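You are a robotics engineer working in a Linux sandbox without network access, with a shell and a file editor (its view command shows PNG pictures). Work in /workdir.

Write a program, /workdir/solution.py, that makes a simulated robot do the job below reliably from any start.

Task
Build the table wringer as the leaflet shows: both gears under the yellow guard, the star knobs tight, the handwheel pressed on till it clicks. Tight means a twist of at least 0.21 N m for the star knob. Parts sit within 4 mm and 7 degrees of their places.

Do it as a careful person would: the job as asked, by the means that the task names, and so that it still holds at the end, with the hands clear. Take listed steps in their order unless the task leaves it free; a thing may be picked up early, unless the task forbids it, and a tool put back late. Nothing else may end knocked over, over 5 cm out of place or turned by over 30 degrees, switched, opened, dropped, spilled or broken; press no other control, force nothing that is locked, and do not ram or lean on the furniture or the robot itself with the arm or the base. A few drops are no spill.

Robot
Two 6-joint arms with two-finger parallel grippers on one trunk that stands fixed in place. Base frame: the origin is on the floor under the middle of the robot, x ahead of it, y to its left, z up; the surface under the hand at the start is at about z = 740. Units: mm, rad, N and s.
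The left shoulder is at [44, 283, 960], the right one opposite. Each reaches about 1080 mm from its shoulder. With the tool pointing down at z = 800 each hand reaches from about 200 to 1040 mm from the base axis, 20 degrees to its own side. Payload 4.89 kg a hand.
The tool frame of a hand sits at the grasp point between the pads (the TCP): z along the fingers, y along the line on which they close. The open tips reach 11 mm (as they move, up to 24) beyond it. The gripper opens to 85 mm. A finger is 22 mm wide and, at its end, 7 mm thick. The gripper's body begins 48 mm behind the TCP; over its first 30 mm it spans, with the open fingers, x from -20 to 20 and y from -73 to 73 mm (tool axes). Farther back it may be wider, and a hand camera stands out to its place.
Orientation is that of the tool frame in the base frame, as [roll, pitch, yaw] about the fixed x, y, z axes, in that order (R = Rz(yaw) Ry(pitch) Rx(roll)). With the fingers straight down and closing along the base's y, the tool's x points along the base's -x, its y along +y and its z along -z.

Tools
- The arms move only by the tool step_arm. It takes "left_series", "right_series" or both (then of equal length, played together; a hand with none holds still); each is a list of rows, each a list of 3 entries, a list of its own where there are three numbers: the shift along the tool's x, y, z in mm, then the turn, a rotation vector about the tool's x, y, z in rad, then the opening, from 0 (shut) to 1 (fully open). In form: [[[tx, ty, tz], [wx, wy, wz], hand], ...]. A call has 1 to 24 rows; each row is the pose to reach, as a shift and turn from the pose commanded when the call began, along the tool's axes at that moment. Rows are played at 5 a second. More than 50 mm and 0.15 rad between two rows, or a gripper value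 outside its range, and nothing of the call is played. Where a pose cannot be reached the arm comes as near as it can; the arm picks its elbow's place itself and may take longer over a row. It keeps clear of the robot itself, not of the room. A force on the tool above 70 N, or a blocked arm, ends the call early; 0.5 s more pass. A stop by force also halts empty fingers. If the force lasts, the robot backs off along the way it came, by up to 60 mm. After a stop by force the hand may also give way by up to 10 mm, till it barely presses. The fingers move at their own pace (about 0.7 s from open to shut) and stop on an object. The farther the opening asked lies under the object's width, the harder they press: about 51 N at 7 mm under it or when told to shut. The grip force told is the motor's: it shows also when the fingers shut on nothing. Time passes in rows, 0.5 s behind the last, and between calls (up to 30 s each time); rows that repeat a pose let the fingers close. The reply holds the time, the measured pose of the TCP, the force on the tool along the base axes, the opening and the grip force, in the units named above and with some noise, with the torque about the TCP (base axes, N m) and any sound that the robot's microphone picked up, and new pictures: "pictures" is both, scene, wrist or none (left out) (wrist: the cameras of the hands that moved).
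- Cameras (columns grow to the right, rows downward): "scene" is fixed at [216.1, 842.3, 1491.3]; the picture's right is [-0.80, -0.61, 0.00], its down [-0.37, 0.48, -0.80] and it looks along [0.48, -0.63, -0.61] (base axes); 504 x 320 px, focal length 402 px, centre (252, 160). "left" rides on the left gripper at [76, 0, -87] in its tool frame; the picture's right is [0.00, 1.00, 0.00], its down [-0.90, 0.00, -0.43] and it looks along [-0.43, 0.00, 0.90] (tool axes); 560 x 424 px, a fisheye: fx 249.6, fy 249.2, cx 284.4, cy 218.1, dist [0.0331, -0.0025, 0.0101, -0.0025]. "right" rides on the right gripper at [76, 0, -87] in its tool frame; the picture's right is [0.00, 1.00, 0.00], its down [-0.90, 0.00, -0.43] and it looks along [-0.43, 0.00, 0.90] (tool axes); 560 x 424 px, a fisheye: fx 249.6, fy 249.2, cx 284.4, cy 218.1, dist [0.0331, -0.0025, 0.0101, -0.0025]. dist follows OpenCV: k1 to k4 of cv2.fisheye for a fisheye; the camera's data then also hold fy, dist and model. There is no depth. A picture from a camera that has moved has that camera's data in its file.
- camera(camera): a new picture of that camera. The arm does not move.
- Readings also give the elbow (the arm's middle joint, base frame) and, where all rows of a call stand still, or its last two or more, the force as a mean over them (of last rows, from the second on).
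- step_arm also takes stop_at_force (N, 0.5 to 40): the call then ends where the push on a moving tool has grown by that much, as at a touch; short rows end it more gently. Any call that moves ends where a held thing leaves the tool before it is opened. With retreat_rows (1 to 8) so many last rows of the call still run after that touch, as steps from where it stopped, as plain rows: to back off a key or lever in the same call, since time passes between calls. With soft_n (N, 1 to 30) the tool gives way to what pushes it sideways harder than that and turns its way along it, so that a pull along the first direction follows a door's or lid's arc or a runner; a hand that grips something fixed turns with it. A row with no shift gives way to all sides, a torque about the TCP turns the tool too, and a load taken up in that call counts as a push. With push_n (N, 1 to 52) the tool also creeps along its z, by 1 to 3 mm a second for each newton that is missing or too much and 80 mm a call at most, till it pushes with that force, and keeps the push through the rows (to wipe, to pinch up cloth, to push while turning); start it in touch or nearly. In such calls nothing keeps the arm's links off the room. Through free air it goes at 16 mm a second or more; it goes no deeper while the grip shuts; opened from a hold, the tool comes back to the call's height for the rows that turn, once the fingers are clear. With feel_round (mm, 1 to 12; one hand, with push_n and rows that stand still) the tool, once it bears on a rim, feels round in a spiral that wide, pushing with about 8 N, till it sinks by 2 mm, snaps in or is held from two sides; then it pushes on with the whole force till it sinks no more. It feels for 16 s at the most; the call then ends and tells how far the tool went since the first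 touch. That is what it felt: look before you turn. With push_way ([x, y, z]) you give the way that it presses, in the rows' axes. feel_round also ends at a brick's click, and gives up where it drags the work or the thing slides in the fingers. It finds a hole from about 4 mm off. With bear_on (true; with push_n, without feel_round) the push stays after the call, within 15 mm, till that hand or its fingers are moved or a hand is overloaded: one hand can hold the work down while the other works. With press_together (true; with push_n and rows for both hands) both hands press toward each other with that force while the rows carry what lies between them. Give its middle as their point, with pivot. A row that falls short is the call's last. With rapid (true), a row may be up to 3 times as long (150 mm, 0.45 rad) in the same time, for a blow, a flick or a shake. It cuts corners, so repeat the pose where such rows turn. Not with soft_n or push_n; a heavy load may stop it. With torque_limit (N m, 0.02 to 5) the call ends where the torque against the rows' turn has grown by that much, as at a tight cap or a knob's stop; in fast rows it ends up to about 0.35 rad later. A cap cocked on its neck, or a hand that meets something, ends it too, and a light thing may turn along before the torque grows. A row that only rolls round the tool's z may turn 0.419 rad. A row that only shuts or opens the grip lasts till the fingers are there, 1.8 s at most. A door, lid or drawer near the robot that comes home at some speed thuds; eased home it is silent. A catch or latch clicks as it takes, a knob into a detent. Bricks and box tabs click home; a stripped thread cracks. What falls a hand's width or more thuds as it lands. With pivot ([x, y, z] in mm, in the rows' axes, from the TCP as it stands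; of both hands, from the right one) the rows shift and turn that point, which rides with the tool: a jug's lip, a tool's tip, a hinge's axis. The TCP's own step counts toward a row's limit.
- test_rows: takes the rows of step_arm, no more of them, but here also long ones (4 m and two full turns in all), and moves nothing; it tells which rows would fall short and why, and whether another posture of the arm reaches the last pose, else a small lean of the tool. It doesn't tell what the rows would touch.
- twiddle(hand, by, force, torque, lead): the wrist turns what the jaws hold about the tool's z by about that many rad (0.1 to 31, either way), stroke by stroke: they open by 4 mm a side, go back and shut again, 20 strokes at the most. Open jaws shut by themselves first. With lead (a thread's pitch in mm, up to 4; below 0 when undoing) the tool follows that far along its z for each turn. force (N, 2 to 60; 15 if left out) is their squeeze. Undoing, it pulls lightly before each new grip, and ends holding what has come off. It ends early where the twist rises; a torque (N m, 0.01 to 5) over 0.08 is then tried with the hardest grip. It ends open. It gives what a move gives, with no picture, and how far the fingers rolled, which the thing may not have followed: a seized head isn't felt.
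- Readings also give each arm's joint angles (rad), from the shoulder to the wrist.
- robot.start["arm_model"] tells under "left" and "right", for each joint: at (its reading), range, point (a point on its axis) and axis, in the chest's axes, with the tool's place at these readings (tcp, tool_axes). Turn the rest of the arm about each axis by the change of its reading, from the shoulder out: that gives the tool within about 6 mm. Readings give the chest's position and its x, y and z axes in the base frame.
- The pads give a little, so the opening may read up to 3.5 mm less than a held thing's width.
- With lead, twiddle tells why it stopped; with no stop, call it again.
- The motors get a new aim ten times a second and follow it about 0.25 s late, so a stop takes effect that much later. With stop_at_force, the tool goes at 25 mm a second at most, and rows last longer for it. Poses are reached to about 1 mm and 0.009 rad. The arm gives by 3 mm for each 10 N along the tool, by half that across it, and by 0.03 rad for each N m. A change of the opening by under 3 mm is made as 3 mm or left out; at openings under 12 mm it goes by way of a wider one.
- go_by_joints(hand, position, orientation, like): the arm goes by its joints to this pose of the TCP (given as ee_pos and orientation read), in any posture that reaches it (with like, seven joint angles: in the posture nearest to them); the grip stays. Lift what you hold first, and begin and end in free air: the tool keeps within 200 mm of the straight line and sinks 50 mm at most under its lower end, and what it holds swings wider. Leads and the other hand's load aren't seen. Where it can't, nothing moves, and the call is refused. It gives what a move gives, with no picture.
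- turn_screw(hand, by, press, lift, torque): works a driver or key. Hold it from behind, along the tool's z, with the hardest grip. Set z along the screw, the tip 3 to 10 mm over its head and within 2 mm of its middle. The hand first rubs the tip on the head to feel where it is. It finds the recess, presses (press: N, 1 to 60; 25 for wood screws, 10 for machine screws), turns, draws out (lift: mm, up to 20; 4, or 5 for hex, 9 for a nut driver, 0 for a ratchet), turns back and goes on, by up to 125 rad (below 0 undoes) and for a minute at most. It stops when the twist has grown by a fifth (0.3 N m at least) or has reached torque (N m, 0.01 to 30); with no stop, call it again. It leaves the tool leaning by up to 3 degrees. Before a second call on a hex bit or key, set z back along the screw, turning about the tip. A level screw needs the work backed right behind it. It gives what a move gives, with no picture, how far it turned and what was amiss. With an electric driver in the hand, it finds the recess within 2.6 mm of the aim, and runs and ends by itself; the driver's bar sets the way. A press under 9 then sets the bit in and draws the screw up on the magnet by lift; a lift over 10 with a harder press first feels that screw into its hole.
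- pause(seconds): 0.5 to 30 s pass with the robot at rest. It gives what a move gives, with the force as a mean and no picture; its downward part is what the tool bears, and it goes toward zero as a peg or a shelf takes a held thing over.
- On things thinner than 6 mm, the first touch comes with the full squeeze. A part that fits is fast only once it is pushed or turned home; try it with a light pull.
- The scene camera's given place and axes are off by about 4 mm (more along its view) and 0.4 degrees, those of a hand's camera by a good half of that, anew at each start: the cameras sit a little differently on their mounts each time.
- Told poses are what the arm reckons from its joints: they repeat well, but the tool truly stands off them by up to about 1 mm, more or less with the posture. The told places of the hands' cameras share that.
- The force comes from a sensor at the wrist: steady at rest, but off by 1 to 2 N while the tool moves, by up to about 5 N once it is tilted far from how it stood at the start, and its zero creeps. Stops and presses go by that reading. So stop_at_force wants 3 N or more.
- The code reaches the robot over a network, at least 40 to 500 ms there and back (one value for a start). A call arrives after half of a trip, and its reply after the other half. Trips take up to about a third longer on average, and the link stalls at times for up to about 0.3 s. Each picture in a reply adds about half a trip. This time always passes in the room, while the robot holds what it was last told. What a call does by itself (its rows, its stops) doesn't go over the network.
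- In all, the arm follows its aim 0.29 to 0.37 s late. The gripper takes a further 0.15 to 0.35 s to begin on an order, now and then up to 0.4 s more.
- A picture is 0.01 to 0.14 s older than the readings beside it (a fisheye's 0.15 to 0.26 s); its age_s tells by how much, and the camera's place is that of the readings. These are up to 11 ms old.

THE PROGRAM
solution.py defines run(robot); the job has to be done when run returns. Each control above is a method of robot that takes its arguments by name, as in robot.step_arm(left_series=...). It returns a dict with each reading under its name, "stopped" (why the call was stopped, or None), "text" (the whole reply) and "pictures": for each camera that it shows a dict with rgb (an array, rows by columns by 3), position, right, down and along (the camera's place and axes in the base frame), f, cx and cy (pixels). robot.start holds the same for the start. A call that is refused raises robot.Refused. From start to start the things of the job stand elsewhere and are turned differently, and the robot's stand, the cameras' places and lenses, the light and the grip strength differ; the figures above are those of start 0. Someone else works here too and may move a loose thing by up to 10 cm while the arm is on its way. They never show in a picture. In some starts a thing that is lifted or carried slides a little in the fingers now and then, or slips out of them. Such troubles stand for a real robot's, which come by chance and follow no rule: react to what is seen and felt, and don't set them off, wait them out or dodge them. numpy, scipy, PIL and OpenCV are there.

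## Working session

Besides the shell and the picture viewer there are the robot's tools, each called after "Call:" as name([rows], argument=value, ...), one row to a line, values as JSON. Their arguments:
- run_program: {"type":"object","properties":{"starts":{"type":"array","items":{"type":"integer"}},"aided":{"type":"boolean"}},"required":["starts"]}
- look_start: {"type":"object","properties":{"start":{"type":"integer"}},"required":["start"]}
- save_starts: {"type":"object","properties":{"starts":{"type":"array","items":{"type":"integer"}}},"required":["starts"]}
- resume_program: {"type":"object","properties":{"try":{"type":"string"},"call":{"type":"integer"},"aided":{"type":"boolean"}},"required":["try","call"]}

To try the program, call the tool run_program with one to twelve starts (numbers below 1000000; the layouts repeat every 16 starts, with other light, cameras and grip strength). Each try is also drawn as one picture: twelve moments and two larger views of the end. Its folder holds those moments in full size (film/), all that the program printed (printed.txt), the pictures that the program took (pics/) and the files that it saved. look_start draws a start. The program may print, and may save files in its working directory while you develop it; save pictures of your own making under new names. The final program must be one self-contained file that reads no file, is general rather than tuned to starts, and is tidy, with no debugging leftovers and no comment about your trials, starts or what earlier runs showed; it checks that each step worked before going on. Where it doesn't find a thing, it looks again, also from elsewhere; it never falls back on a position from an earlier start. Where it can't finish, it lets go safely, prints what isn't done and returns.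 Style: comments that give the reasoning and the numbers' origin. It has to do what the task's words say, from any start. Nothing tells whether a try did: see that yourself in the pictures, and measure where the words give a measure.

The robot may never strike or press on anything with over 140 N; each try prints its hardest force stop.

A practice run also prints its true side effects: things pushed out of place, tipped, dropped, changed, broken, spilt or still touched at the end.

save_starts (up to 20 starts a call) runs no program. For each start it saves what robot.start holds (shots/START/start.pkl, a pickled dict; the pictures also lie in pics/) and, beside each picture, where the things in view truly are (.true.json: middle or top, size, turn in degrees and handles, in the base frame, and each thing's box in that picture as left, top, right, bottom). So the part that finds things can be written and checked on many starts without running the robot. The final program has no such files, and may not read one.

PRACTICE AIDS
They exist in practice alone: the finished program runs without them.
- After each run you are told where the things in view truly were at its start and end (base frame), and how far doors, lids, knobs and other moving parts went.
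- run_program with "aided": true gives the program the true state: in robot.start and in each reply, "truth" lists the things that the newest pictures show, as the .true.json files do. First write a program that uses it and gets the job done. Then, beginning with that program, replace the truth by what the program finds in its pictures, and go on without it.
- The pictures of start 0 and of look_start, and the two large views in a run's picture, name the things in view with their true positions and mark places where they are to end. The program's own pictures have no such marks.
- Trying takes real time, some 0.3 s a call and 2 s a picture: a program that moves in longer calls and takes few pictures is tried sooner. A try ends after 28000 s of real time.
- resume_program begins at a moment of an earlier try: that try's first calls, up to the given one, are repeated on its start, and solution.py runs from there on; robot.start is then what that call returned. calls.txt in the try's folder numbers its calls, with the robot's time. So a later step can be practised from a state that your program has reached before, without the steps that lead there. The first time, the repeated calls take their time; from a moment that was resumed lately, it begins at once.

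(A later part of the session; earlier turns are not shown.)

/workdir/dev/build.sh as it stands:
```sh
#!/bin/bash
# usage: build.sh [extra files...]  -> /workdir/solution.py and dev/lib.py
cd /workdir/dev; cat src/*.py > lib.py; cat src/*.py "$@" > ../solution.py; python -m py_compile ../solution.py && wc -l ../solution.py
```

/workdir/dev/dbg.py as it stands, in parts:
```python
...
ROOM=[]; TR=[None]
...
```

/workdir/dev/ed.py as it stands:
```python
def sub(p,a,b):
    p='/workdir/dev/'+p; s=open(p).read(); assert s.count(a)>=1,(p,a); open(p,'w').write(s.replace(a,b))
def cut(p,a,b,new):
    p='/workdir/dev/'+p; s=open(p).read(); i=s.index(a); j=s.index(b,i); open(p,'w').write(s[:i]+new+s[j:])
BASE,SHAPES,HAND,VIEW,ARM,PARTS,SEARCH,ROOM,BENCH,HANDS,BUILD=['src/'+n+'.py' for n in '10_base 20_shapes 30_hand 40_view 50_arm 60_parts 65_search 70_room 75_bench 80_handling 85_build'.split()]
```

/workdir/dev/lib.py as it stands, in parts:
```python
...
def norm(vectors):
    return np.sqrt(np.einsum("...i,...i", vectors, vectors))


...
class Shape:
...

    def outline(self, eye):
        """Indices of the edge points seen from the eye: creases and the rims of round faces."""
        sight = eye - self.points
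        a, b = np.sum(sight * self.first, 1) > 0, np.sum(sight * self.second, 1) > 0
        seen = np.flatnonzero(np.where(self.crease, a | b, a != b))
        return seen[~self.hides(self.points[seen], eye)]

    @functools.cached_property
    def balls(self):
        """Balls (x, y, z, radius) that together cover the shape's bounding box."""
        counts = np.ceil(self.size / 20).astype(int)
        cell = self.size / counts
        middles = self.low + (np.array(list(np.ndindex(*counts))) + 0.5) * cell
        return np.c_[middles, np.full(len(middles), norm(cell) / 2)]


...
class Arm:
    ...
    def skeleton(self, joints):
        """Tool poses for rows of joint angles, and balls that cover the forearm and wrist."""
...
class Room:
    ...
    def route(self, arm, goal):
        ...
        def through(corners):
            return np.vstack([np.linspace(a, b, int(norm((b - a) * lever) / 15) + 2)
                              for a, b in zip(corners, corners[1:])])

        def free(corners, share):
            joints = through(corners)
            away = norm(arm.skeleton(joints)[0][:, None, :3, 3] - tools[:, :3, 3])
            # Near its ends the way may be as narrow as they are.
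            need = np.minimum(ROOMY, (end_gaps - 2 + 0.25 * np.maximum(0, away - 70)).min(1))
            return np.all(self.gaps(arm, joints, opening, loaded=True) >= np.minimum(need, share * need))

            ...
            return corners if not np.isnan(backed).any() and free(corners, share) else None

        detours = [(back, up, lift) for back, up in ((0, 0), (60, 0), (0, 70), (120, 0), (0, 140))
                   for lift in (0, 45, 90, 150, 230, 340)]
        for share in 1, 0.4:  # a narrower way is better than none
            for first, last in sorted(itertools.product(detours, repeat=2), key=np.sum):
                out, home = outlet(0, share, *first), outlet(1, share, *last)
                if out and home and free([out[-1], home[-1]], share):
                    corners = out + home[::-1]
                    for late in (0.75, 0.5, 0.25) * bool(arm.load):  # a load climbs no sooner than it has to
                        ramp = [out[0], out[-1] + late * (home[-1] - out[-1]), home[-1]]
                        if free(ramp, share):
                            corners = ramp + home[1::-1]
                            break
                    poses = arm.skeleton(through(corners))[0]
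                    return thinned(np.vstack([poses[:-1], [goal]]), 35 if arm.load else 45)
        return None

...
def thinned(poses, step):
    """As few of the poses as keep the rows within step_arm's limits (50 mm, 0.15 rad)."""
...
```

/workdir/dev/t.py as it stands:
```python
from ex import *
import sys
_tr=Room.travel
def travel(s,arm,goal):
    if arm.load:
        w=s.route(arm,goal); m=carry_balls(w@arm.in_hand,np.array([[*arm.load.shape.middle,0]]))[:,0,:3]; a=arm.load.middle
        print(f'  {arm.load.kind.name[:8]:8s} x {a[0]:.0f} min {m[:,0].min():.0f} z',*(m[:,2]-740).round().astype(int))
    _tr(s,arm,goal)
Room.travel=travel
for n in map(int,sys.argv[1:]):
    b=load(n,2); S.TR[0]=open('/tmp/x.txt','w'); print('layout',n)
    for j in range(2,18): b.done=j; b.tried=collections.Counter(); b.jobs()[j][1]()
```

```bash
cd /workdir/dev; cat > e.py <<'EOF'
from ed import *
cut(ROOM,'                    corners = out + home[::-1]','                    return thinned(','''                    joints = through(out + home[::-1])
                    if arm.load and len(joints) > 8:  # a load goes no higher than it has to
                        joints = np.vstack([taut(taut(joints[:-4], share)[::-1], share)[::-1], joints[-4:]])
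                    poses = arm.skeleton(joints)[0]
''')
sub(ROOM,'''        @functools.cache
        def outlet''','''        def taut(joints, share):
            kept = [0]
            while kept[-1] < len(joints) - 1:
                kept.append(next((i for i in range(len(joints) - 1, kept[-1], -2)
                                  if free(joints[[kept[-1], i]], share)), kept[-1] + 1))
            return through(joints[kept])

        @functools.cache
        def outlet''')
sub(ROOM,'''            return np.vstack([np.linspace(a, b, int(norm((b - a) * lever) / 15) + 2)
                              for a, b in zip(corners, corners[1:])])''','''            return np.vstack([corners[0]] + [np.linspace(a, b, int(np.ceil(norm((b - a) * lever) / 15)) + 1)[1:]
                                             for a, b in zip(corners, corners[1:])])''')
EOF
python e.py && ./build.sh dbg.py && time python t.py 2 3
```

```text
2782 ../solution.py
layout 2
  bronze b x 1042 min 839 z 78 107 135 148 153 159 165 171 177 184 190 194
  bronze b x 775 min 788 z 76 102 130 152 170 188 206 224 194
  drip pan x 969 min 719 z 66 84 102 120 139 156 174 192 210 228 227 226 225 224 223 223 222 221 220 219 217 214 212 209 207 204 202 199 197 194 192 189 187 184 182 179 177 175 172 170 167 165 163 160 158 156 153 122 112
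  cream ro x 717 min 716 z 100 134 169 192 194 197 200 202 204 206 208 209 211 213 215 216 218 220 222 224 226 228 230 231 233 235 209 200
  blue rol x 652 min 658 z 82 99 116 133 150 168 186 205 206 207 208 209 210 212 213 214 215 216 217 218 220 221 222 223 224 225 226 227 228 229 230 232 233 234 235 236 237 238 239 240 211 201
  black bl x 810 min 819 z 64 73 83 93 103 113 124 135 145 156 168 179 190 202 214 226 198
  black bl x 749 min 765 z 65 77 90 104 119 136 153 167 182 197 212 223 221 220 220 220 220 220 221 222 223 198
  spring   x 648 min 665 z 62 75 88 101 114 127 140 153 166 179 192 205 218 203 194
  spring   x 725 min 745 z 75 101 129 158 182 206 194
  guard    x 712 min 724 z 102 120 138 156 175 185 188 192 198 204 211 218 220 214 188
  top bar  x 935 min 769 z 60 74 88 102 116 130 145 159 173 187 201 216 217 220 222 225 227 204 196
  star kno x 800 min 812 z 74 100 127 156 185 214 215 215 214 213 212 210 208 205 201
  star kno x 655 min 682 z 62 75 89 104 119 135 154 174 194 214 234 210 201
  feed boa x 896 min 715 z 76 92 108 125 142 160 178 196 208 216 224 233 243 215 185 155 124 92 58
  feed boa x 892 min 685 z 69 81 94 106 118 131 143 155 173 190 207 221 226 231 236 230 200 170 140 110 79 58
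  handwhee x 683 min 700 z 113 133 154 176 199 222 246 270 271 273 275 276 277 279 280 281 282 283 283 284 284 284 284 284 284 261 228 194 161 127 103 78 65
layout 3
  bronze b x 653 min 675 z 63 77 91 106 121 136 152 169 185 203 220 194
  bronze b x 654 min 663 z 70 81 92 103 113 124 136 147 158 169 180 191 202 214 225 203 194
  drip pan x 1007 min 971 z 47 47 46 46 46 46 46 47 47 48
  drip pan x 971 min 726 z 72 95 119 142 166 189 213 215 217 219 220 212 193 173 154 122 112
  cream ro x 726 min 729 z 99 120 140 160 181 203 224 212 200
  blue rol x 662 min 689 z 86 109 132 153 177 200 224 201
  black bl x 635 min 664 z 66 76 86 97 109 122 137 153 169 183 198 213 215 217 220 222 224 227 229 231 207 198
  black bl x 958 min 846 z 83 111 138 156 167 177 186 195 198
  spring   x 716 min 740 z 68 88 109 131 154 178 203 194
  spring   x 709 min 738 z 56 63 70 76 83 90 97 105 112 120 128 137 145 153 160 167 174 180 187 194 200 207 194
  guard    x 860 min 846 z 100 116 131 147 163 179 188
  top bar  x 908 min 776 z 64 83 102 122 142 163 184 198 212 220 222 223 225 226 228 213 196
  star kno x 855 min 862 z 60 71 82 93 104 116 128 140 153 165 178 190 203 216 229 210 201
  star kno x 725 min 749 z 57 66 77 89 103 118 135 152 167 183 199 215 225 227 230 232 234 235 237 239 221 201
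  feed boa x 773 min 715 z 80 105 129 154 178 202 218 233 211 190 168 146 125 103 69 58
  feed boa x 813 min 694 z 70 84 99 113 127 142 156 171 185 200 214 222 222 223 223 224 215 186 157 128 100 68 57
  handwhee x 678 min 717 z 93 87 76 68 65 65 65
real	2m26.650s
user	2m24.731s
sys	0m1.396s
```

Call:
run_program(starts=[92,93,94,95,96,97,98,99,100,101,102,103], aided=true)

```text
start 92: the program ran to its end; ended at 1196 s after 527 calls; force stops 0; side effects: none; picture: runs/042_start92/film.png
truly, at the start (base frame, mm): wringer frame middle [889.0, -110.0, 827.0], turned -83.0 degrees; drip pan middle [917.0, 264.0, 748.0], turned 3.0 degrees; bronze bearing block middle [823.0, 107.0, 750.0], turned 35.0 degrees; black pressure block middle [676.0, -475.0, 754.0], turned 50.0 degrees; red spring middle [769.0, 199.0, 750.0], turned -76.0 degrees; bronze bearing block middle [835.0, 344.0, 750.0], turned 152.0 degrees; black pressure block middle [667.0, -207.0, 754.0], turned 62.0 degrees; red spring middle [762.0, 245.0, 750.0], turned 62.0 degrees; cream roller middle [735.0, 21.0, 766.0], turned 3.0 degrees; blue roller middle [670.0, 31.0, 766.0], turned 3.0 degrees; feed board middle [904.0, -363.0, 756.0], turned 24.0 degrees; feed board middle [941.0, -446.0, 756.0], turned 24.0 degrees; yellow gear guard middle [1079.0, 155.0, 784.0], turned -42.0 degrees; top bar middle [829.0, 472.0, 746.0], turned -161.0 degrees; star knob middle [650.0, 234.0, 749.0], turned 179.0 degrees; star knob middle [653.0, 349.0, 749.0], turned -50.0 degrees
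truly, at the end (base frame, mm): wringer frame middle [853.0, 16.0, 827.0], turned -85.0 degrees; drip pan middle [855.0, 1.0, 762.0], turned 95.0 degrees; bronze bearing block middle [865.0, -113.0, 786.0], turned 96.0 degrees; black pressure block middle [864.0, -113.0, 864.0], turned 95.0 degrees; red spring middle [863.0, -113.0, 879.0], turned -103.0 degrees; black pressure block middle [844.0, 116.0, 865.0], turned 95.0 degrees; red spring middle [844.0, 116.0, 880.0], turned 66.0 degrees; cream roller middle [855.0, 0.0, 805.0], turned 7.0 degrees; blue roller middle [853.0, 13.0, 841.0], turned 7.0 degrees; feed board middle [917.0, 7.0, 818.0], turned 95.0 degrees; feed board middle [791.0, -4.0, 818.0], turned 95.0 degrees; yellow gear guard middle [843.0, 142.0, 822.0], turned -85.0 degrees; top bar middle [854.0, 1.0, 896.0], turned 95.0 degrees; star knob middle [843.0, -115.0, 911.0], turned -180.0 degrees; star knob middle [866.0, 118.0, 911.0], turned -69.0 degrees; red handwheel middle [868.0, -159.0, 804.0], turned 7.0 degrees
Trouble: the handwheel slipped out of the hand
jobs done 19 of 19

start 93: the program ran to its end; ended at 1027 s after 512 calls; force stops 0; side effects: none; picture: runs/042_start93/film.png
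truly, at the start (base frame, mm): wringer frame middle [851.0, -24.0, 827.0], turned -87.0 degrees; drip pan middle [938.0, 333.0, 748.0], turned -14.0 degrees; bronze bearing block middle [829.0, 245.0, 750.0], turned 141.0 degrees; black pressure block middle [784.0, -543.0, 754.0], turned -157.0 degrees; red spring middle [687.0, 231.0, 750.0], turned -79.0 degrees; bronze bearing block middle [1015.0, -16.0, 750.0], turned -122.0 degrees; black pressure block middle [723.0, -444.0, 754.0], turned 1.0 degrees; red spring middle [619.0, 224.0, 750.0], turned -4.0 degrees; cream roller middle [695.0, -7.0, 766.0], turned -1.0 degrees; blue roller middle [632.0, 7.0, 766.0], turned -1.0 degrees; feed board middle [937.0, -295.0, 756.0], turned 3.0 degrees; feed board middle [941.0, -385.0, 756.0], turned 3.0 degrees; yellow gear guard middle [972.0, 160.0, 784.0], turned -6.0 degrees; top bar middle [828.0, 489.0, 746.0], turned -161.0 degrees; star knob middle [769.0, 209.0, 749.0], turned 135.0 degrees; star knob middle [641.0, 531.0, 749.0], turned 71.0 degrees
truly, at the end (base frame, mm): wringer frame middle [822.0, 15.0, 827.0], turned -91.0 degrees; drip pan middle [822.0, 0.0, 762.0], turned -91.0 degrees; bronze bearing block middle [824.0, 116.0, 786.0], turned 89.0 degrees; black pressure block middle [824.0, 115.0, 863.0], turned -91.0 degrees; black pressure block middle [819.0, -115.0, 863.0], turned 89.0 degrees; red spring middle [820.0, -115.0, 879.0], turned -54.0 degrees; cream roller middle [821.0, -1.0, 804.0], turned -1.0 degrees; blue roller middle [823.0, 11.0, 840.0], turned -1.0 degrees; feed board middle [758.0, 1.0, 818.0], turned 89.0 degrees; feed board middle [884.0, -1.0, 818.0], turned 89.0 degrees; yellow gear guard middle [825.0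, 141.0, 822.0], turned -91.0 degrees; top bar middle [822.0, 0.0, 896.0], turned 89.0 degrees; star knob middle [845.0, 115.0, 911.0], turned 159.0 degrees; star knob middle [799.0, -114.0, 911.0], turned 55.0 degrees; red handwheel middle [819.0, -161.0, 804.0], turned -1.0 degrees; wheel stand middle [697.0, -267.0, 752.0], turned -91.0 degrees
Trouble: the top bar slipped out of the hand
jobs done 19 of 19

start 94: the program ran to its end; ended at 1138 s after 536 calls; force stops 0; side effects: none; picture: runs/042_start94/film.png
truly, at the start (base frame, mm): wringer frame middle [868.0, -65.0, 827.0], turned 98.0 degrees; drip pan middle [841.0, 529.0, 748.0], turned -11.0 degrees; bronze bearing block middle [901.0, 293.0, 750.0], turned 32.0 degrees; black pressure block middle [669.0, -490.0, 754.0], turned -62.0 degrees; red spring middle [662.0, 228.0, 750.0], turned 61.0 degrees; bronze bearing block middle [804.0, 166.0, 750.0], turned 148.0 degrees; black pressure block middle [654.0, -382.0, 754.0], turned -110.0 degrees; red spring middle [625.0, 351.0, 750.0], turned 174.0 degrees; cream roller middle [716.0, 0.0, 766.0], turned -4.0 degrees; blue roller middle [653.0, 17.0, 766.0], turned -4.0 degrees; feed board middle [896.0, -308.0, 756.0], turned 21.0 degrees; feed board middle [928.0, -392.0, 756.0], turned 21.0 degrees; yellow gear guard middle [887.0, 214.0, 784.0], turned 41.0 degrees; top bar middle [838.0, 420.0, 746.0], turned -1.0 degrees; star knob middle [817.0, 251.0, 749.0], turned 174.0 degrees; star knob middle [707.0, 231.0, 749.0], turned -94.0 degrees
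truly, at the end (base frame, mm): wringer frame middle [841.0, -39.0, 827.0], turned 91.0 degrees; drip pan middle [841.0, -24.0, 762.0], turned 91.0 degrees; black pressure block middle [842.0, -139.0, 863.0], turned -89.0 degrees; red spring middle [842.0, -139.0, 878.0], turned 17.0 degrees; bronze bearing block middle [839.0, 90.0, 786.0], turned 91.0 degrees; black pressure block middle [840.0, 90.0, 863.0], turned 91.0 degrees; red spring middle [839.0, 90.0, 878.0], turned 175.0 degrees; cream roller middle [840.0, -22.0, 804.0], turned 1.0 degrees; blue roller middle [841.0, -36.0, 840.0], turned 1.0 degrees; feed board middle [903.0, -23.0, 818.0], turned 91.0 degrees; feed board middle [777.0, -24.0, 818.0], turned 91.0 degrees; yellow gear guard middle [843.0, -165.0, 822.0], turned 90.0 degrees; top bar middle [841.0, -23.0, 896.0], turned -89.0 degrees; star knob middle [861.0, 91.0, 911.0], turned -164.0 degrees; star knob middle [820.0, -139.0, 911.0], turned -82.0 degrees; red handwheel middle [838.0, 137.0, 804.0], turned 1.0 degrees
Trouble: the bronze block slipped out of the hand
Trouble: the feed board slipped out of the hand
jobs done 19 of 19

start 95: the program ran to its end; ended at 1146 s after 542 calls; force stops 0; side effects: none; picture: runs/042_start95/film.png
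truly, at the start (base frame, mm): wringer frame middle [848.0, 12.0, 827.0], turned -91.0 degrees; drip pan middle [862.0, 337.0, 748.0], turned -4.0 degrees; bronze bearing block middle [670.0, 187.0, 750.0], turned 116.0 degrees; black pressure block middle [664.0, -191.0, 754.0], turned 68.0 degrees; red spring middle [886.0, 199.0, 750.0], turned 64.0 degrees; bronze bearing block middle [993.0, 1.0, 750.0], turned 99.0 degrees; black pressure block middle [655.0, -298.0, 754.0], turned 90.0 degrees; red spring middle [767.0, 239.0, 750.0], turned 3.0 degrees; cream roller middle [721.0, -3.0, 766.0], turned 0.0 degrees; blue roller middle [657.0, 11.0, 766.0], turned 0.0 degrees; feed board middle [908.0, -341.0, 756.0], turned -21.0 degrees; feed board middle [875.0, -425.0, 756.0], turned -21.0 degrees; yellow gear guard middle [1008.0, 185.0, 784.0], turned 160.0 degrees; top bar middle [943.0, 421.0, 746.0], turned 2.0 degrees; star knob middle [775.0, 427.0, 749.0], turned -10.0 degrees; star knob middle [670.0, 361.0, 749.0], turned 160.0 degrees
truly, at the end (base frame, mm): wringer frame middle [847.0, 12.0, 827.0], turned -91.0 degrees; drip pan middle [847.0, -2.0, 762.0], turned 89.0 degrees; bronze bearing block middle [849.0, 113.0, 786.0], turned -91.0 degrees; black pressure block middle [849.0, 113.0, 863.0], turned 89.0 degrees; red spring middle [846.0, -118.0, 879.0], turned 107.0 degrees; black pressure block middle [846.0, -118.0, 863.0], turned 89.0 degrees; red spring middle [849.0, 112.0, 879.0], turned 0.0 degrees; cream roller middle [847.0, -4.0, 804.0], turned -1.0 degrees; blue roller middle [848.0, 8.0, 840.0], turned -1.0 degrees; feed board middle [784.0, -1.0, 818.0], turned 89.0 degrees; feed board middle [910.0, -3.0, 818.0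], turned 89.0 degrees; yellow gear guard middle [849.0, 139.0, 822.0], turned -90.0 degrees; top bar middle [847.0, -3.0, 896.0], turned -91.0 degrees; star knob middle [824.0, -117.0, 911.0], turned -5.0 degrees; star knob middle [870.0, 112.0, 911.0], turned 170.0 degrees; red handwheel middle [845.0, -164.0, 804.0], turned -1.0 degrees
Trouble: the bronze block slipped out of the hand
Trouble: the fingers missed the bronze block
jobs done 19 of 19

start 96: the program ran to its end; ended at 1081 s after 484 calls; force stops 0; side effects: none; picture: runs/042_start96/film.png
truly, at the start (base frame, mm): wringer frame middle [876.0, 39.0, 827.0], turned -100.0 degrees; drip pan middle [845.0, 375.0, 748.0], turned 0.0 degrees; bronze bearing block middle [936.0, 238.0, 750.0], turned -153.0 degrees; black pressure block middle [608.0, -162.0, 754.0], turned -177.0 degrees; red spring middle [883.0, 270.0, 750.0], turned 54.0 degrees; bronze bearing block middle [650.0, 353.0, 750.0], turned -89.0 degrees; black pressure block middle [654.0, -281.0, 754.0], turned -84.0 degrees; red spring middle [682.0, 399.0, 750.0], turned 148.0 degrees; cream roller middle [701.0, 6.0, 766.0], turned 1.0 degrees; blue roller middle [637.0, 19.0, 766.0], turned 1.0 degrees; feed board middle [885.0, -272.0, 756.0], turned 13.0 degrees; feed board middle [906.0, -360.0, 756.0], turned 13.0 degrees; yellow gear guard middle [1034.0, 342.0, 784.0], turned -46.0 degrees; top bar middle [814.0, 554.0, 746.0], turned 109.0 degrees; star knob middle [648.0, 205.0, 749.0], turned -12.0 degrees; star knob middle [814.0, 261.0, 749.0], turned 115.0 degrees
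truly, at the end (base frame, mm): wringer frame middle [831.0, 40.0, 827.0], turned -91.0 degrees; drip pan middle [831.0, 26.0, 762.0], turned 89.0 degrees; black pressure block middle [833.0, 140.0, 863.0], turned -91.0 degrees; red spring middle [826.0, -90.0, 878.0], turned 51.0 degrees; bronze bearing block middle [833.0, 141.0, 786.0], turned -91.0 degrees; black pressure block middle [828.0, -90.0, 863.0], turned -91.0 degrees; cream roller middle [831.0, 23.0, 804.0], turned -1.0 degrees; blue roller middle [830.0, 37.0, 840.0], turned -1.0 degrees; feed board middle [893.0, 24.0, 818.0], turned 89.0 degrees; feed board middle [768.0, 26.0, 818.0], turned 89.0 degrees; yellow gear guard middle [833.0, 166.0, 822.0], turned -91.0 degrees; top bar middle [830.0, 24.0, 896.0], turned -91.0 degrees; star knob middle [855.0, 140.0, 911.0], turned 27.0 degrees; star knob middle [807.0, -90.0, 911.0], turned 133.0 degrees; red handwheel middle [828.0, -136.0, 804.0], turned -1.0 degrees
Trouble: the feed board slipped out of the hand
jobs done 19 of 19

start 97: the program ran to its end; ended at 1133 s after 528 calls; force stops 0; side effects: none; picture: runs/042_start97/film.png
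truly, at the start (base frame, mm): wringer frame middle [947.0, 87.0, 827.0], turned -84.0 degrees; drip pan middle [911.0, 349.0, 748.0], turned -2.0 degrees; bronze bearing block middle [858.0, 614.0, 750.0], turned 127.0 degrees; black pressure block middle [738.0, -425.0, 754.0], turned -90.0 degrees; red spring middle [884.0, 274.0, 750.0], turned 158.0 degrees; bronze bearing block middle [682.0, 223.0, 750.0], turned -94.0 degrees; black pressure block middle [870.0, -148.0, 754.0], turned -165.0 degrees; red spring middle [801.0, 285.0, 750.0], turned -180.0 degrees; cream roller middle [796.0, 14.0, 766.0], turned 5.0 degrees; blue roller middle [731.0, 23.0, 766.0], turned 5.0 degrees; feed board middle [1024.0, -293.0, 756.0], turned -35.0 degrees; feed board middle [972.0, -367.0, 756.0], turned -35.0 degrees; yellow gear guard middle [782.0, 209.0, 784.0], turned 115.0 degrees; top bar middle [956.0, 475.0, 746.0], turned 6.0 degrees; star knob middle [737.0, 307.0, 749.0], turned 77.0 degrees; star knob middle [778.0, 480.0, 749.0], turned -175.0 degrees
truly, at the end (base frame, mm): wringer frame middle [909.0, 90.0, 827.0], turned -84.0 degrees; drip pan middle [911.0, 75.0, 762.0], turned 96.0 degrees; black pressure block middle [899.0, 190.0, 863.0], turned -84.0 degrees; red spring middle [923.0, -38.0, 879.0], turned -167.0 degrees; bronze bearing block middle [899.0, 190.0, 786.0], turned -84.0 degrees; black pressure block middle [923.0, -39.0, 863.0], turned 96.0 degrees; red spring middle [899.0, 189.0, 879.0], turned -168.0 degrees; cream roller middle [910.0, 73.0, 804.0], turned 6.0 degrees; blue roller middle [910.0, 87.0, 840.0], turned 6.0 degrees; feed board middle [848.0, 69.0, 818.0], turned 96.0 degrees; feed board middle [973.0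, 81.0, 818.0], turned 96.0 degrees; yellow gear guard middle [896.0, 215.0, 822.0], turned -83.0 degrees; top bar middle [910.0, 75.0, 896.0], turned -84.0 degrees; star knob middle [920.0, 191.0, 911.0], turned 92.0 degrees; star knob middle [902.0, -42.0, 911.0], turned -145.0 degrees; red handwheel middle [927.0, -86.0, 804.0], turned 6.0 degrees
Trouble: the fingers missed the spring
jobs done 19 of 19

start 98: the program ran to its end; ended at 1058 s after 484 calls; force stops 0; side effects: none; picture: runs/042_start98/film.png
truly, at the start (base frame, mm): wringer frame middle [860.0, -74.0, 827.0], turned 85.0 degrees; drip pan middle [969.0, 273.0, 748.0], turned 159.0 degrees; bronze bearing block middle [775.0, 239.0, 750.0], turned 34.0 degrees; black pressure block middle [810.0, -477.0, 754.0], turned -162.0 degrees; red spring middle [648.0, 188.0, 750.0], turned -172.0 degrees; bronze bearing block middle [1042.0, 162.0, 750.0], turned -121.0 degrees; black pressure block middle [749.0, -344.0, 754.0], turned -146.0 degrees; red spring middle [725.0, 235.0, 750.0], turned -38.0 degrees; cream roller middle [717.0, -6.0, 766.0], turned 5.0 degrees; blue roller middle [652.0, 2.0, 766.0], turned 5.0 degrees; feed board middle [896.0, -314.0, 756.0], turned -3.0 degrees; feed board middle [892.0, -404.0, 756.0], turned -3.0 degrees; yellow gear guard middle [712.0, 310.0, 784.0], turned 24.0 degrees; top bar middle [935.0, 475.0, 746.0], turned 0.0 degrees; star knob middle [800.0, 310.0, 749.0], turned 77.0 degrees; star knob middle [655.0, 384.0, 749.0], turned -43.0 degrees
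truly, at the end (base frame, mm): wringer frame middle [836.0, 36.0, 827.0], turned 88.0 degrees; drip pan middle [837.0, 51.0, 762.0], turned -92.0 degrees; bronze bearing block middle [841.0, 166.0, 786.0], turned 89.0 degrees; black pressure block middle [833.0, -64.0, 863.0], turned -92.0 degrees; red spring middle [834.0, -64.0, 878.0], turned 154.0 degrees; black pressure block middle [842.0, 166.0, 863.0], turned 88.0 degrees; cream roller middle [838.0, 53.0, 804.0], turned -2.0 degrees; blue roller middle [836.0, 39.0, 840.0], turned -2.0 degrees; feed board middle [774.0, 54.0, 818.0], turned 88.0 degrees; feed board middle [900.0, 49.0, 818.0], turned 88.0 degrees; yellow gear guard middle [831.0, -90.0, 822.0], turned 88.0 degrees; top bar middle [837.0, 51.0, 896.0], turned -92.0 degrees; star knob middle [863.0, 165.0, 911.0], turned 94.0 degrees; star knob middle [811.0, -63.0, 911.0], turned -49.0 degrees; red handwheel middle [844.0, 212.0, 804.0], turned -2.0 degrees; wheel stand middle [682.0, -217.0, 752.0], turned -94.0 degrees
jobs done 19 of 19

start 99: the program ran to its end; ended at 1061 s after 511 calls; force stops 0; side effects: none; picture: runs/042_start99/film.png
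truly, at the start (base frame, mm): wringer frame middle [923.0, 6.0, 827.0], turned -107.0 degrees; drip pan middle [1007.0, 275.0, 748.0], turned 177.0 degrees; bronze bearing block middle [654.0, 156.0, 750.0], turned 164.0 degrees; black pressure block middle [958.0, -236.0, 754.0], turned -141.0 degrees; red spring middle [709.0, 497.0, 750.0], turned 7.0 degrees; bronze bearing block middle [653.0, 348.0, 750.0], turned -42.0 degrees; black pressure block middle [635.0, -380.0, 754.0], turned 153.0 degrees; red spring middle [716.0, 262.0, 750.0], turned -119.0 degrees; cream roller middle [726.0, -39.0, 766.0], turned -1.0 degrees; blue roller middle [662.0, -24.0, 766.0], turned -1.0 degrees; feed board middle [773.0, -365.0, 756.0], turned 27.0 degrees; feed board middle [813.0, -445.0, 756.0], turned 27.0 degrees; yellow gear guard middle [860.0, 215.0, 784.0], turned -137.0 degrees; top bar middle [908.0, 398.0, 746.0], turned 2.0 degrees; star knob middle [725.0, 435.0, 749.0], turned -20.0 degrees; star knob middle [855.0, 543.0, 749.0], turned 5.0 degrees
truly, at the end (base frame, mm): wringer frame middle [851.0, -9.0, 827.0], turned -91.0 degrees; drip pan middle [850.0, -24.0, 762.0], turned 89.0 degrees; black pressure block middle [849.0, -139.0, 863.0], turned -91.0 degrees; red spring middle [848.0, -140.0, 878.0], turned -6.0 degrees; bronze bearing block middle [852.0, 91.0, 786.0], turned -91.0 degrees; black pressure block middle [851.0, 91.0, 863.0], turned 89.0 degrees; red spring middle [850.0, 90.0, 878.0], turned -118.0 degrees; cream roller middle [851.0, -25.0, 804.0], turned -1.0 degrees; blue roller middle [850.0, -13.0, 840.0], turned -1.0 degrees; feed board middle [787.0, -23.0, 818.0], turned 89.0 degrees; feed board middle [913.0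, -25.0, 818.0], turned 89.0 degrees; yellow gear guard middle [851.0, 118.0, 822.0], turned -91.0 degrees; top bar middle [850.0, -23.0, 896.0], turned -91.0 degrees; star knob middle [828.0, -139.0, 911.0], turned -4.0 degrees; star knob middle [873.0, 91.0, 911.0], turned -2.0 degrees; red handwheel middle [850.0, -185.0, 804.0], turned -1.0 degrees
jobs done 19 of 19

start 100: the program ran to its end; ended at 1144 s after 534 calls; force stops 0; side effects: none; picture: runs/042_start100/film.png
truly, at the start (base frame, mm): wringer frame middle [895.0, 31.0, 827.0], turned -99.0 degrees; drip pan middle [961.0, 342.0, 748.0], turned 177.0 degrees; bronze bearing block middle [735.0, 399.0, 750.0], turned 171.0 degrees; black pressure block middle [630.0, -407.0, 754.0], turned -43.0 degrees; red spring middle [733.0, 256.0, 750.0], turned 53.0 degrees; bronze bearing block middle [814.0, 340.0, 750.0], turned -141.0 degrees; black pressure block middle [701.0, -410.0, 754.0], turned 72.0 degrees; red spring middle [649.0, 347.0, 750.0], turned -118.0 degrees; cream roller middle [729.0, 39.0, 766.0], turned 10.0 degrees; blue roller middle [663.0, 42.0, 766.0], turned 10.0 degrees; feed board middle [896.0, -251.0, 756.0], turned 20.0 degrees; feed board middle [927.0, -335.0, 756.0], turned 20.0 degrees; yellow gear guard middle [809.0, 265.0, 784.0], turned 151.0 degrees; top bar middle [781.0, 526.0, 746.0], turned 26.0 degrees; star knob middle [669.0, 260.0, 749.0], turned -27.0 degrees; star knob middle [1014.0, 415.0, 749.0], turned -14.0 degrees
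truly, at the end (base frame, mm): wringer frame middle [861.0, 66.0, 827.0], turned -92.0 degrees; drip pan middle [861.0, 50.0, 762.0], turned 88.0 degrees; black pressure block middle [858.0, -64.0, 863.0], turned -92.0 degrees; red spring middle [858.0, -63.0, 879.0], turned 8.0 degrees; bronze bearing block middle [864.0, 166.0, 786.0], turned -92.0 degrees; black pressure block middle [865.0, 166.0, 863.0], turned 88.0 degrees; cream roller middle [860.0, 49.0, 804.0], turned -1.0 degrees; blue roller middle [862.0, 63.0, 840.0], turned -2.0 degrees; feed board middle [924.0, 49.0, 818.0], turned 88.0 degrees; feed board middle [798.0, 52.0, 818.0], turned -92.0 degrees; yellow gear guard middle [865.0, 192.0, 822.0], turned -92.0 degrees; top bar middle [860.0, 51.0, 896.0], turned -92.0 degrees; star knob middle [885.0, 165.0, 911.0], turned -8.0 degrees; star knob middle [836.0, -64.0, 911.0], turned -8.0 degrees; red handwheel middle [856.0, -110.0, 804.0], turned -1.0 degrees
Trouble: the spring is not where it was
jobs done 19 of 19

start 101: the program ran to its end; ended at 1546 s after 693 calls; force stops 0; side effects: none; picture: runs/042_start101/film.png
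truly, at the start (base frame, mm): wringer frame middle [989.0, -66.0, 827.0], turned -99.0 degrees; drip pan middle [969.0, 232.0, 748.0], turned 18.0 degrees; bronze bearing block middle [850.0, -30.0, 750.0], turned 38.0 degrees; black pressure block middle [846.0, -152.0, 754.0], turned 94.0 degrees; red spring middle [862.0, 120.0, 750.0], turned -12.0 degrees; bronze bearing block middle [725.0, 402.0, 750.0], turned 169.0 degrees; black pressure block middle [733.0, -419.0, 754.0], turned 34.0 degrees; red spring middle [957.0, 124.0, 750.0], turned -35.0 degrees; cream roller middle [765.0, -4.0, 766.0], turned -11.0 degrees; blue roller middle [704.0, 21.0, 766.0], turned -11.0 degrees; feed board middle [957.0, -347.0, 756.0], turned -9.0 degrees; feed board middle [943.0, -436.0, 756.0], turned -9.0 degrees; yellow gear guard middle [804.0, 453.0, 784.0], turned 109.0 degrees; top bar middle [915.0, 360.0, 746.0], turned -4.0 degrees; star knob middle [693.0, 214.0, 749.0], turned 23.0 degrees; star knob middle [668.0, 408.0, 749.0], turned -34.0 degrees
truly, at the end (base frame, mm): wringer frame middle [899.0, 115.0, 827.0], turned -92.0 degrees; drip pan middle [899.0, 100.0, 762.0], turned -92.0 degrees; black pressure block middle [902.0, 216.0, 863.0], turned 88.0 degrees; red spring middle [900.0, 216.0, 878.0], turned -11.0 degrees; black pressure block middle [895.0, -14.0, 863.0], turned -92.0 degrees; red spring middle [897.0, -14.0, 879.0], turned 18.0 degrees; cream roller middle [898.0, 99.0, 804.0], turned -2.0 degrees; blue roller middle [899.0, 111.0, 840.0], turned -2.0 degrees; feed board middle [961.0, 98.0, 818.0], turned 88.0 degrees; feed board middle [835.0, 102.0, 818.0], turned -92.0 degrees; yellow gear guard middle [902.0,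 241.0, 822.0], turned -92.0 degrees; top bar middle [898.0, 100.0, 896.0], turned -92.0 degrees; star knob middle [924.0, 214.0, 911.0], turned 53.0 degrees; star knob middle [873.0, -14.0, 911.0], turned -40.0 degrees; red handwheel middle [893.0, -61.0, 804.0], turned -2.0 degrees; wheel stand middle [734.0, -293.0, 752.0], turned -83.0 degrees
Trouble: the feed board fell from between the hands
Trouble: the feed board fell from between the hands
Trouble: the feed board fell from between the hands
jobs done 19 of 19

start 102: the program ran to its end; ended at 993 s after 460 calls; force stops 0; side effects: none; picture: runs/042_start102/film.png
truly, at the start (base frame, mm): wringer frame middle [928.0, 6.0, 827.0], turned -77.0 degrees; drip pan middle [817.0, 352.0, 748.0], turned -6.0 degrees; bronze bearing block middle [774.0, 524.0, 750.0], turned 115.0 degrees; black pressure block middle [651.0, -453.0, 754.0], turned -123.0 degrees; red spring middle [655.0, 258.0, 750.0], turned 25.0 degrees; bronze bearing block middle [703.0, 251.0, 750.0], turned -155.0 degrees; black pressure block middle [728.0, -377.0, 754.0], turned 114.0 degrees; red spring middle [1022.0, 197.0, 750.0], turned -163.0 degrees; cream roller middle [731.0, 26.0, 766.0], turned 11.0 degrees; blue roller middle [666.0, 28.0, 766.0], turned 11.0 degrees; feed board middle [923.0, -310.0, 756.0], turned -9.0 degrees; feed board middle [908.0, -399.0, 756.0], turned -9.0 degrees; yellow gear guard middle [943.0, 267.0, 784.0], turned -28.0 degrees; top bar middle [749.0, 441.0, 746.0], turned 2.0 degrees; star knob middle [871.0, 589.0, 749.0], turned 140.0 degrees; star knob middle [683.0, 522.0, 749.0], turned 58.0 degrees
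truly, at the end (base frame, mm): wringer frame middle [850.0, 91.0, 827.0], turned -78.0 degrees; drip pan middle [853.0, 77.0, 762.0], turned 101.0 degrees; black pressure block middle [829.0, 189.0, 863.0], turned -78.0 degrees; red spring middle [830.0, 189.0, 879.0], turned 34.0 degrees; black pressure block middle [876.0, -37.0, 863.0], turned 102.0 degrees; red spring middle [877.0, -37.0, 879.0], turned -148.0 degrees; cream roller middle [854.0, 75.0, 804.0], turned 12.0 degrees; blue roller middle [850.0, 88.0, 840.0], turned 12.0 degrees; feed board middle [791.0, 64.0, 818.0], turned 102.0 degrees; feed board middle [914.0, 89.0, 818.0], turned 102.0 degrees; yellow gear guard middle [824.0, 215.0, 822.0], turned -78.0 degrees; top bar middle [852.0, 77.0, 896.0], turned -78.0 degrees; star knob middle [851.0, 194.0, 911.0], turned 161.0 degrees; star knob middle [855.0, -40.0, 911.0], turned 40.0 degrees; red handwheel middle [886.0, -81.0, 804.0], turned 12.0 degrees; wheel stand middle [698.0, -221.0, 752.0], turned -76.0 degrees
jobs done 19 of 19

start 103: the program ran to its end; ended at 1330 s after 577 calls; force stops 0; side effects: none; picture: runs/042_start103/film.png
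truly, at the start (base frame, mm): wringer frame middle [867.0, -55.0, 827.0], turned 87.0 degrees; drip pan middle [876.0, 312.0, 748.0], turned 5.0 degrees; bronze bearing block middle [636.0, 258.0, 750.0], turned -104.0 degrees; black pressure block middle [744.0, -562.0, 754.0], turned 48.0 degrees; red spring middle [673.0, 176.0, 750.0], turned 24.0 degrees; bronze bearing block middle [923.0, 514.0, 750.0], turned 169.0 degrees; black pressure block middle [619.0, -312.0, 754.0], turned 172.0 degrees; red spring middle [649.0, 433.0, 750.0], turned -147.0 degrees; cream roller middle [734.0, -8.0, 766.0], turned -2.0 degrees; blue roller middle [670.0, 8.0, 766.0], turned -2.0 degrees; feed board middle [905.0, -348.0, 756.0], turned -3.0 degrees; feed board middle [901.0, -438.0, 756.0], turned -3.0 degrees; yellow gear guard middle [989.0, 229.0, 784.0], turned -128.0 degrees; top bar middle [851.0, 409.0, 746.0], turned -2.0 degrees; star knob middle [759.0, 543.0, 749.0], turned -58.0 degrees; star knob middle [809.0, 237.0, 749.0], turned -84.0 degrees
truly, at the end (base frame, mm): wringer frame middle [857.0, 11.0, 827.0], turned 89.0 degrees; drip pan middle [857.0, 26.0, 762.0], turned 88.0 degrees; black pressure block middle [861.0, 141.0, 863.0], turned 89.0 degrees; red spring middle [856.0, -88.0, 879.0], turned -6.0 degrees; bronze bearing block middle [861.0, 142.0, 786.0], turned 89.0 degrees; black pressure block middle [855.0, -89.0, 863.0], turned 89.0 degrees; red spring middle [861.0, 141.0, 879.0], turned -151.0 degrees; cream roller middle [857.0, 28.0, 804.0], turned -2.0 degrees; blue roller middle [858.0, 16.0, 840.0], turned -1.0 degrees; feed board middle [920.0, 25.0, 818.0], turned 89.0 degrees; feed board middle [795.0, 28.0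, 818.0], turned 89.0 degrees; yellow gear guard middle [854.0, -115.0, 822.0], turned 88.0 degrees; top bar middle [857.0, 26.0, 896.0], turned -91.0 degrees; star knob middle [833.0, -88.0, 911.0], turned -63.0 degrees; star knob middle [882.0, 141.0, 911.0], turned -54.0 degrees; red handwheel middle [862.0, 187.0, 804.0], turned -2.0 degrees
Trouble: the blue roller slipped out of the hand
Trouble: the guard slipped out of the hand
jobs done 19 of 19
```

```bash
cd /workdir/dev; ls; python fin.py 042 | head -60; wc -l src/*.py
```

```text
build.sh
crop.py
dbg.py
e.py
ed.py
eng.py
ev.py
ev2.py
ex.py
fin.py
fr.pkl
geo.py
lay.py
lib.py
lu.py
mc.py
mc2.sh
mm.sh
mock.py
models.py
pf.py
sd.sh
sheet.py
show.py
show2.py
sm.sh
src
src_old
src_v030
src_v032
src_v033
src_v034
src_v038
src_v040
st.py
t.py
t2.py
t3.py
t_guard.py
tr.py
trace.txt
views.txt
views_survey13.txt
vw.py
wheels.pkl
x1.py
x2.py
x4.py
xlib.py
bronze block  n=12 med [-0.   0.2  0.   0. ] maxdev 1.2@02 [-1.   0.8 -0. ] tilts [0, 0, 0, 2] yaw 1
bronze block  n=12 med [0.  0.3 0.  0. ] maxdev 2.2@03 [ 1. -2.  0.] tilts [0, 0, 0, 0] yaw 1
drip pan      n=12 med [-0.   0.3  0.   0. ] maxdev 1.0@00 [1.  0.3 0. ] tilts [0, 0, 0, 0] yaw 1
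cream roller  n=12 med [-0.5  0.2 -1.  90. ] maxdev 1.4@92 [-0.9  0.4  1. ] tilts [90, 90, 90, 90] yaw 2
blue roller   n=12 med [ 0.5  0.  -1.  90. ] maxdev 2.3@92 [-1.  -0.3  2. ] tilts [90, 90, 90, 90] yaw 2
black block   n=12 med [-0.1  0.2 -0.2  0.5] maxdev 2.1@92 [-0.3 -0.5  2. ] tilts [1, 1, 3, 3] yaw 0
black block   n=12 med [ 0.  -0.6 -0.2  1. ] maxdev 3.1@00 [-0.   3.1 -0. ] tilts [1, 1, 2, 2] yaw 0
spring        n=12 med [-0.  -0.4  0.2  0.5] maxdev 2.8@99 [ 1.  -2.4 -1. ] tilts [1, 1, 3, 3] yaw 45
spring        n=12 med [ 0.  -0.2  0.2  1. ] maxdev 2.0@00 [-1.   1.7  0. ] tilts [1, 1, 2, 2] yaw 38
guard         n=12 med [-0.   0.2 -0.5  0. ] maxdev 2.6@99 [-0.9 -2.4  0. ] tilts [0, 0, 0, 0] yaw 1
top bar       n=12 med [ 0.  -0.5  0.   0. ] maxdev 1.0@99 [-1.  -0.3  0. ] tilts [0, 0, 0, 0] yaw 0
star knob     n=12 med [ 0.2  0.1 -0.3  0. ] maxdev 1.4@99 [-0.6 -1.3  0. ] tilts [0, 0, 0, 0] yaw 43
star knob     n=12 med [ 0.1  0.1 -0.3  0. ] maxdev 1.4@03 [ 0.3 -1.4  0. ] tilts [0, 0, 0, 0] yaw 44
feed board    n=12 med [ 0.1 -0.1  0.   0. ] maxdev 1.3@00 [ 1.1  0.6 -0. ] tilts [0, 0, 0, 0] yaw 0
feed board    n=12 med [-0.1 -0.4  0.   0. ] maxdev 1.7@94 [1.2 1.2 0. ] tilts [0, 0, 0, 0] yaw 0
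handwheel     n=1 med [  5.8  -4.   -6.  102. ] maxdev 0.0@92 [0. 0. 0.] tilts [102] yaw 20
   103 src/10_base.py
   227 src/20_shapes.py
    43 src/30_hand.py
   229 src/40_view.py
   158 src/50_arm.py
   226 src/60_parts.py
   310 src/65_search.py
   332 src/70_room.py
   252 src/75_bench.py
   163 src/80_handling.py
   612 src/85_build.py
  2655 total
```

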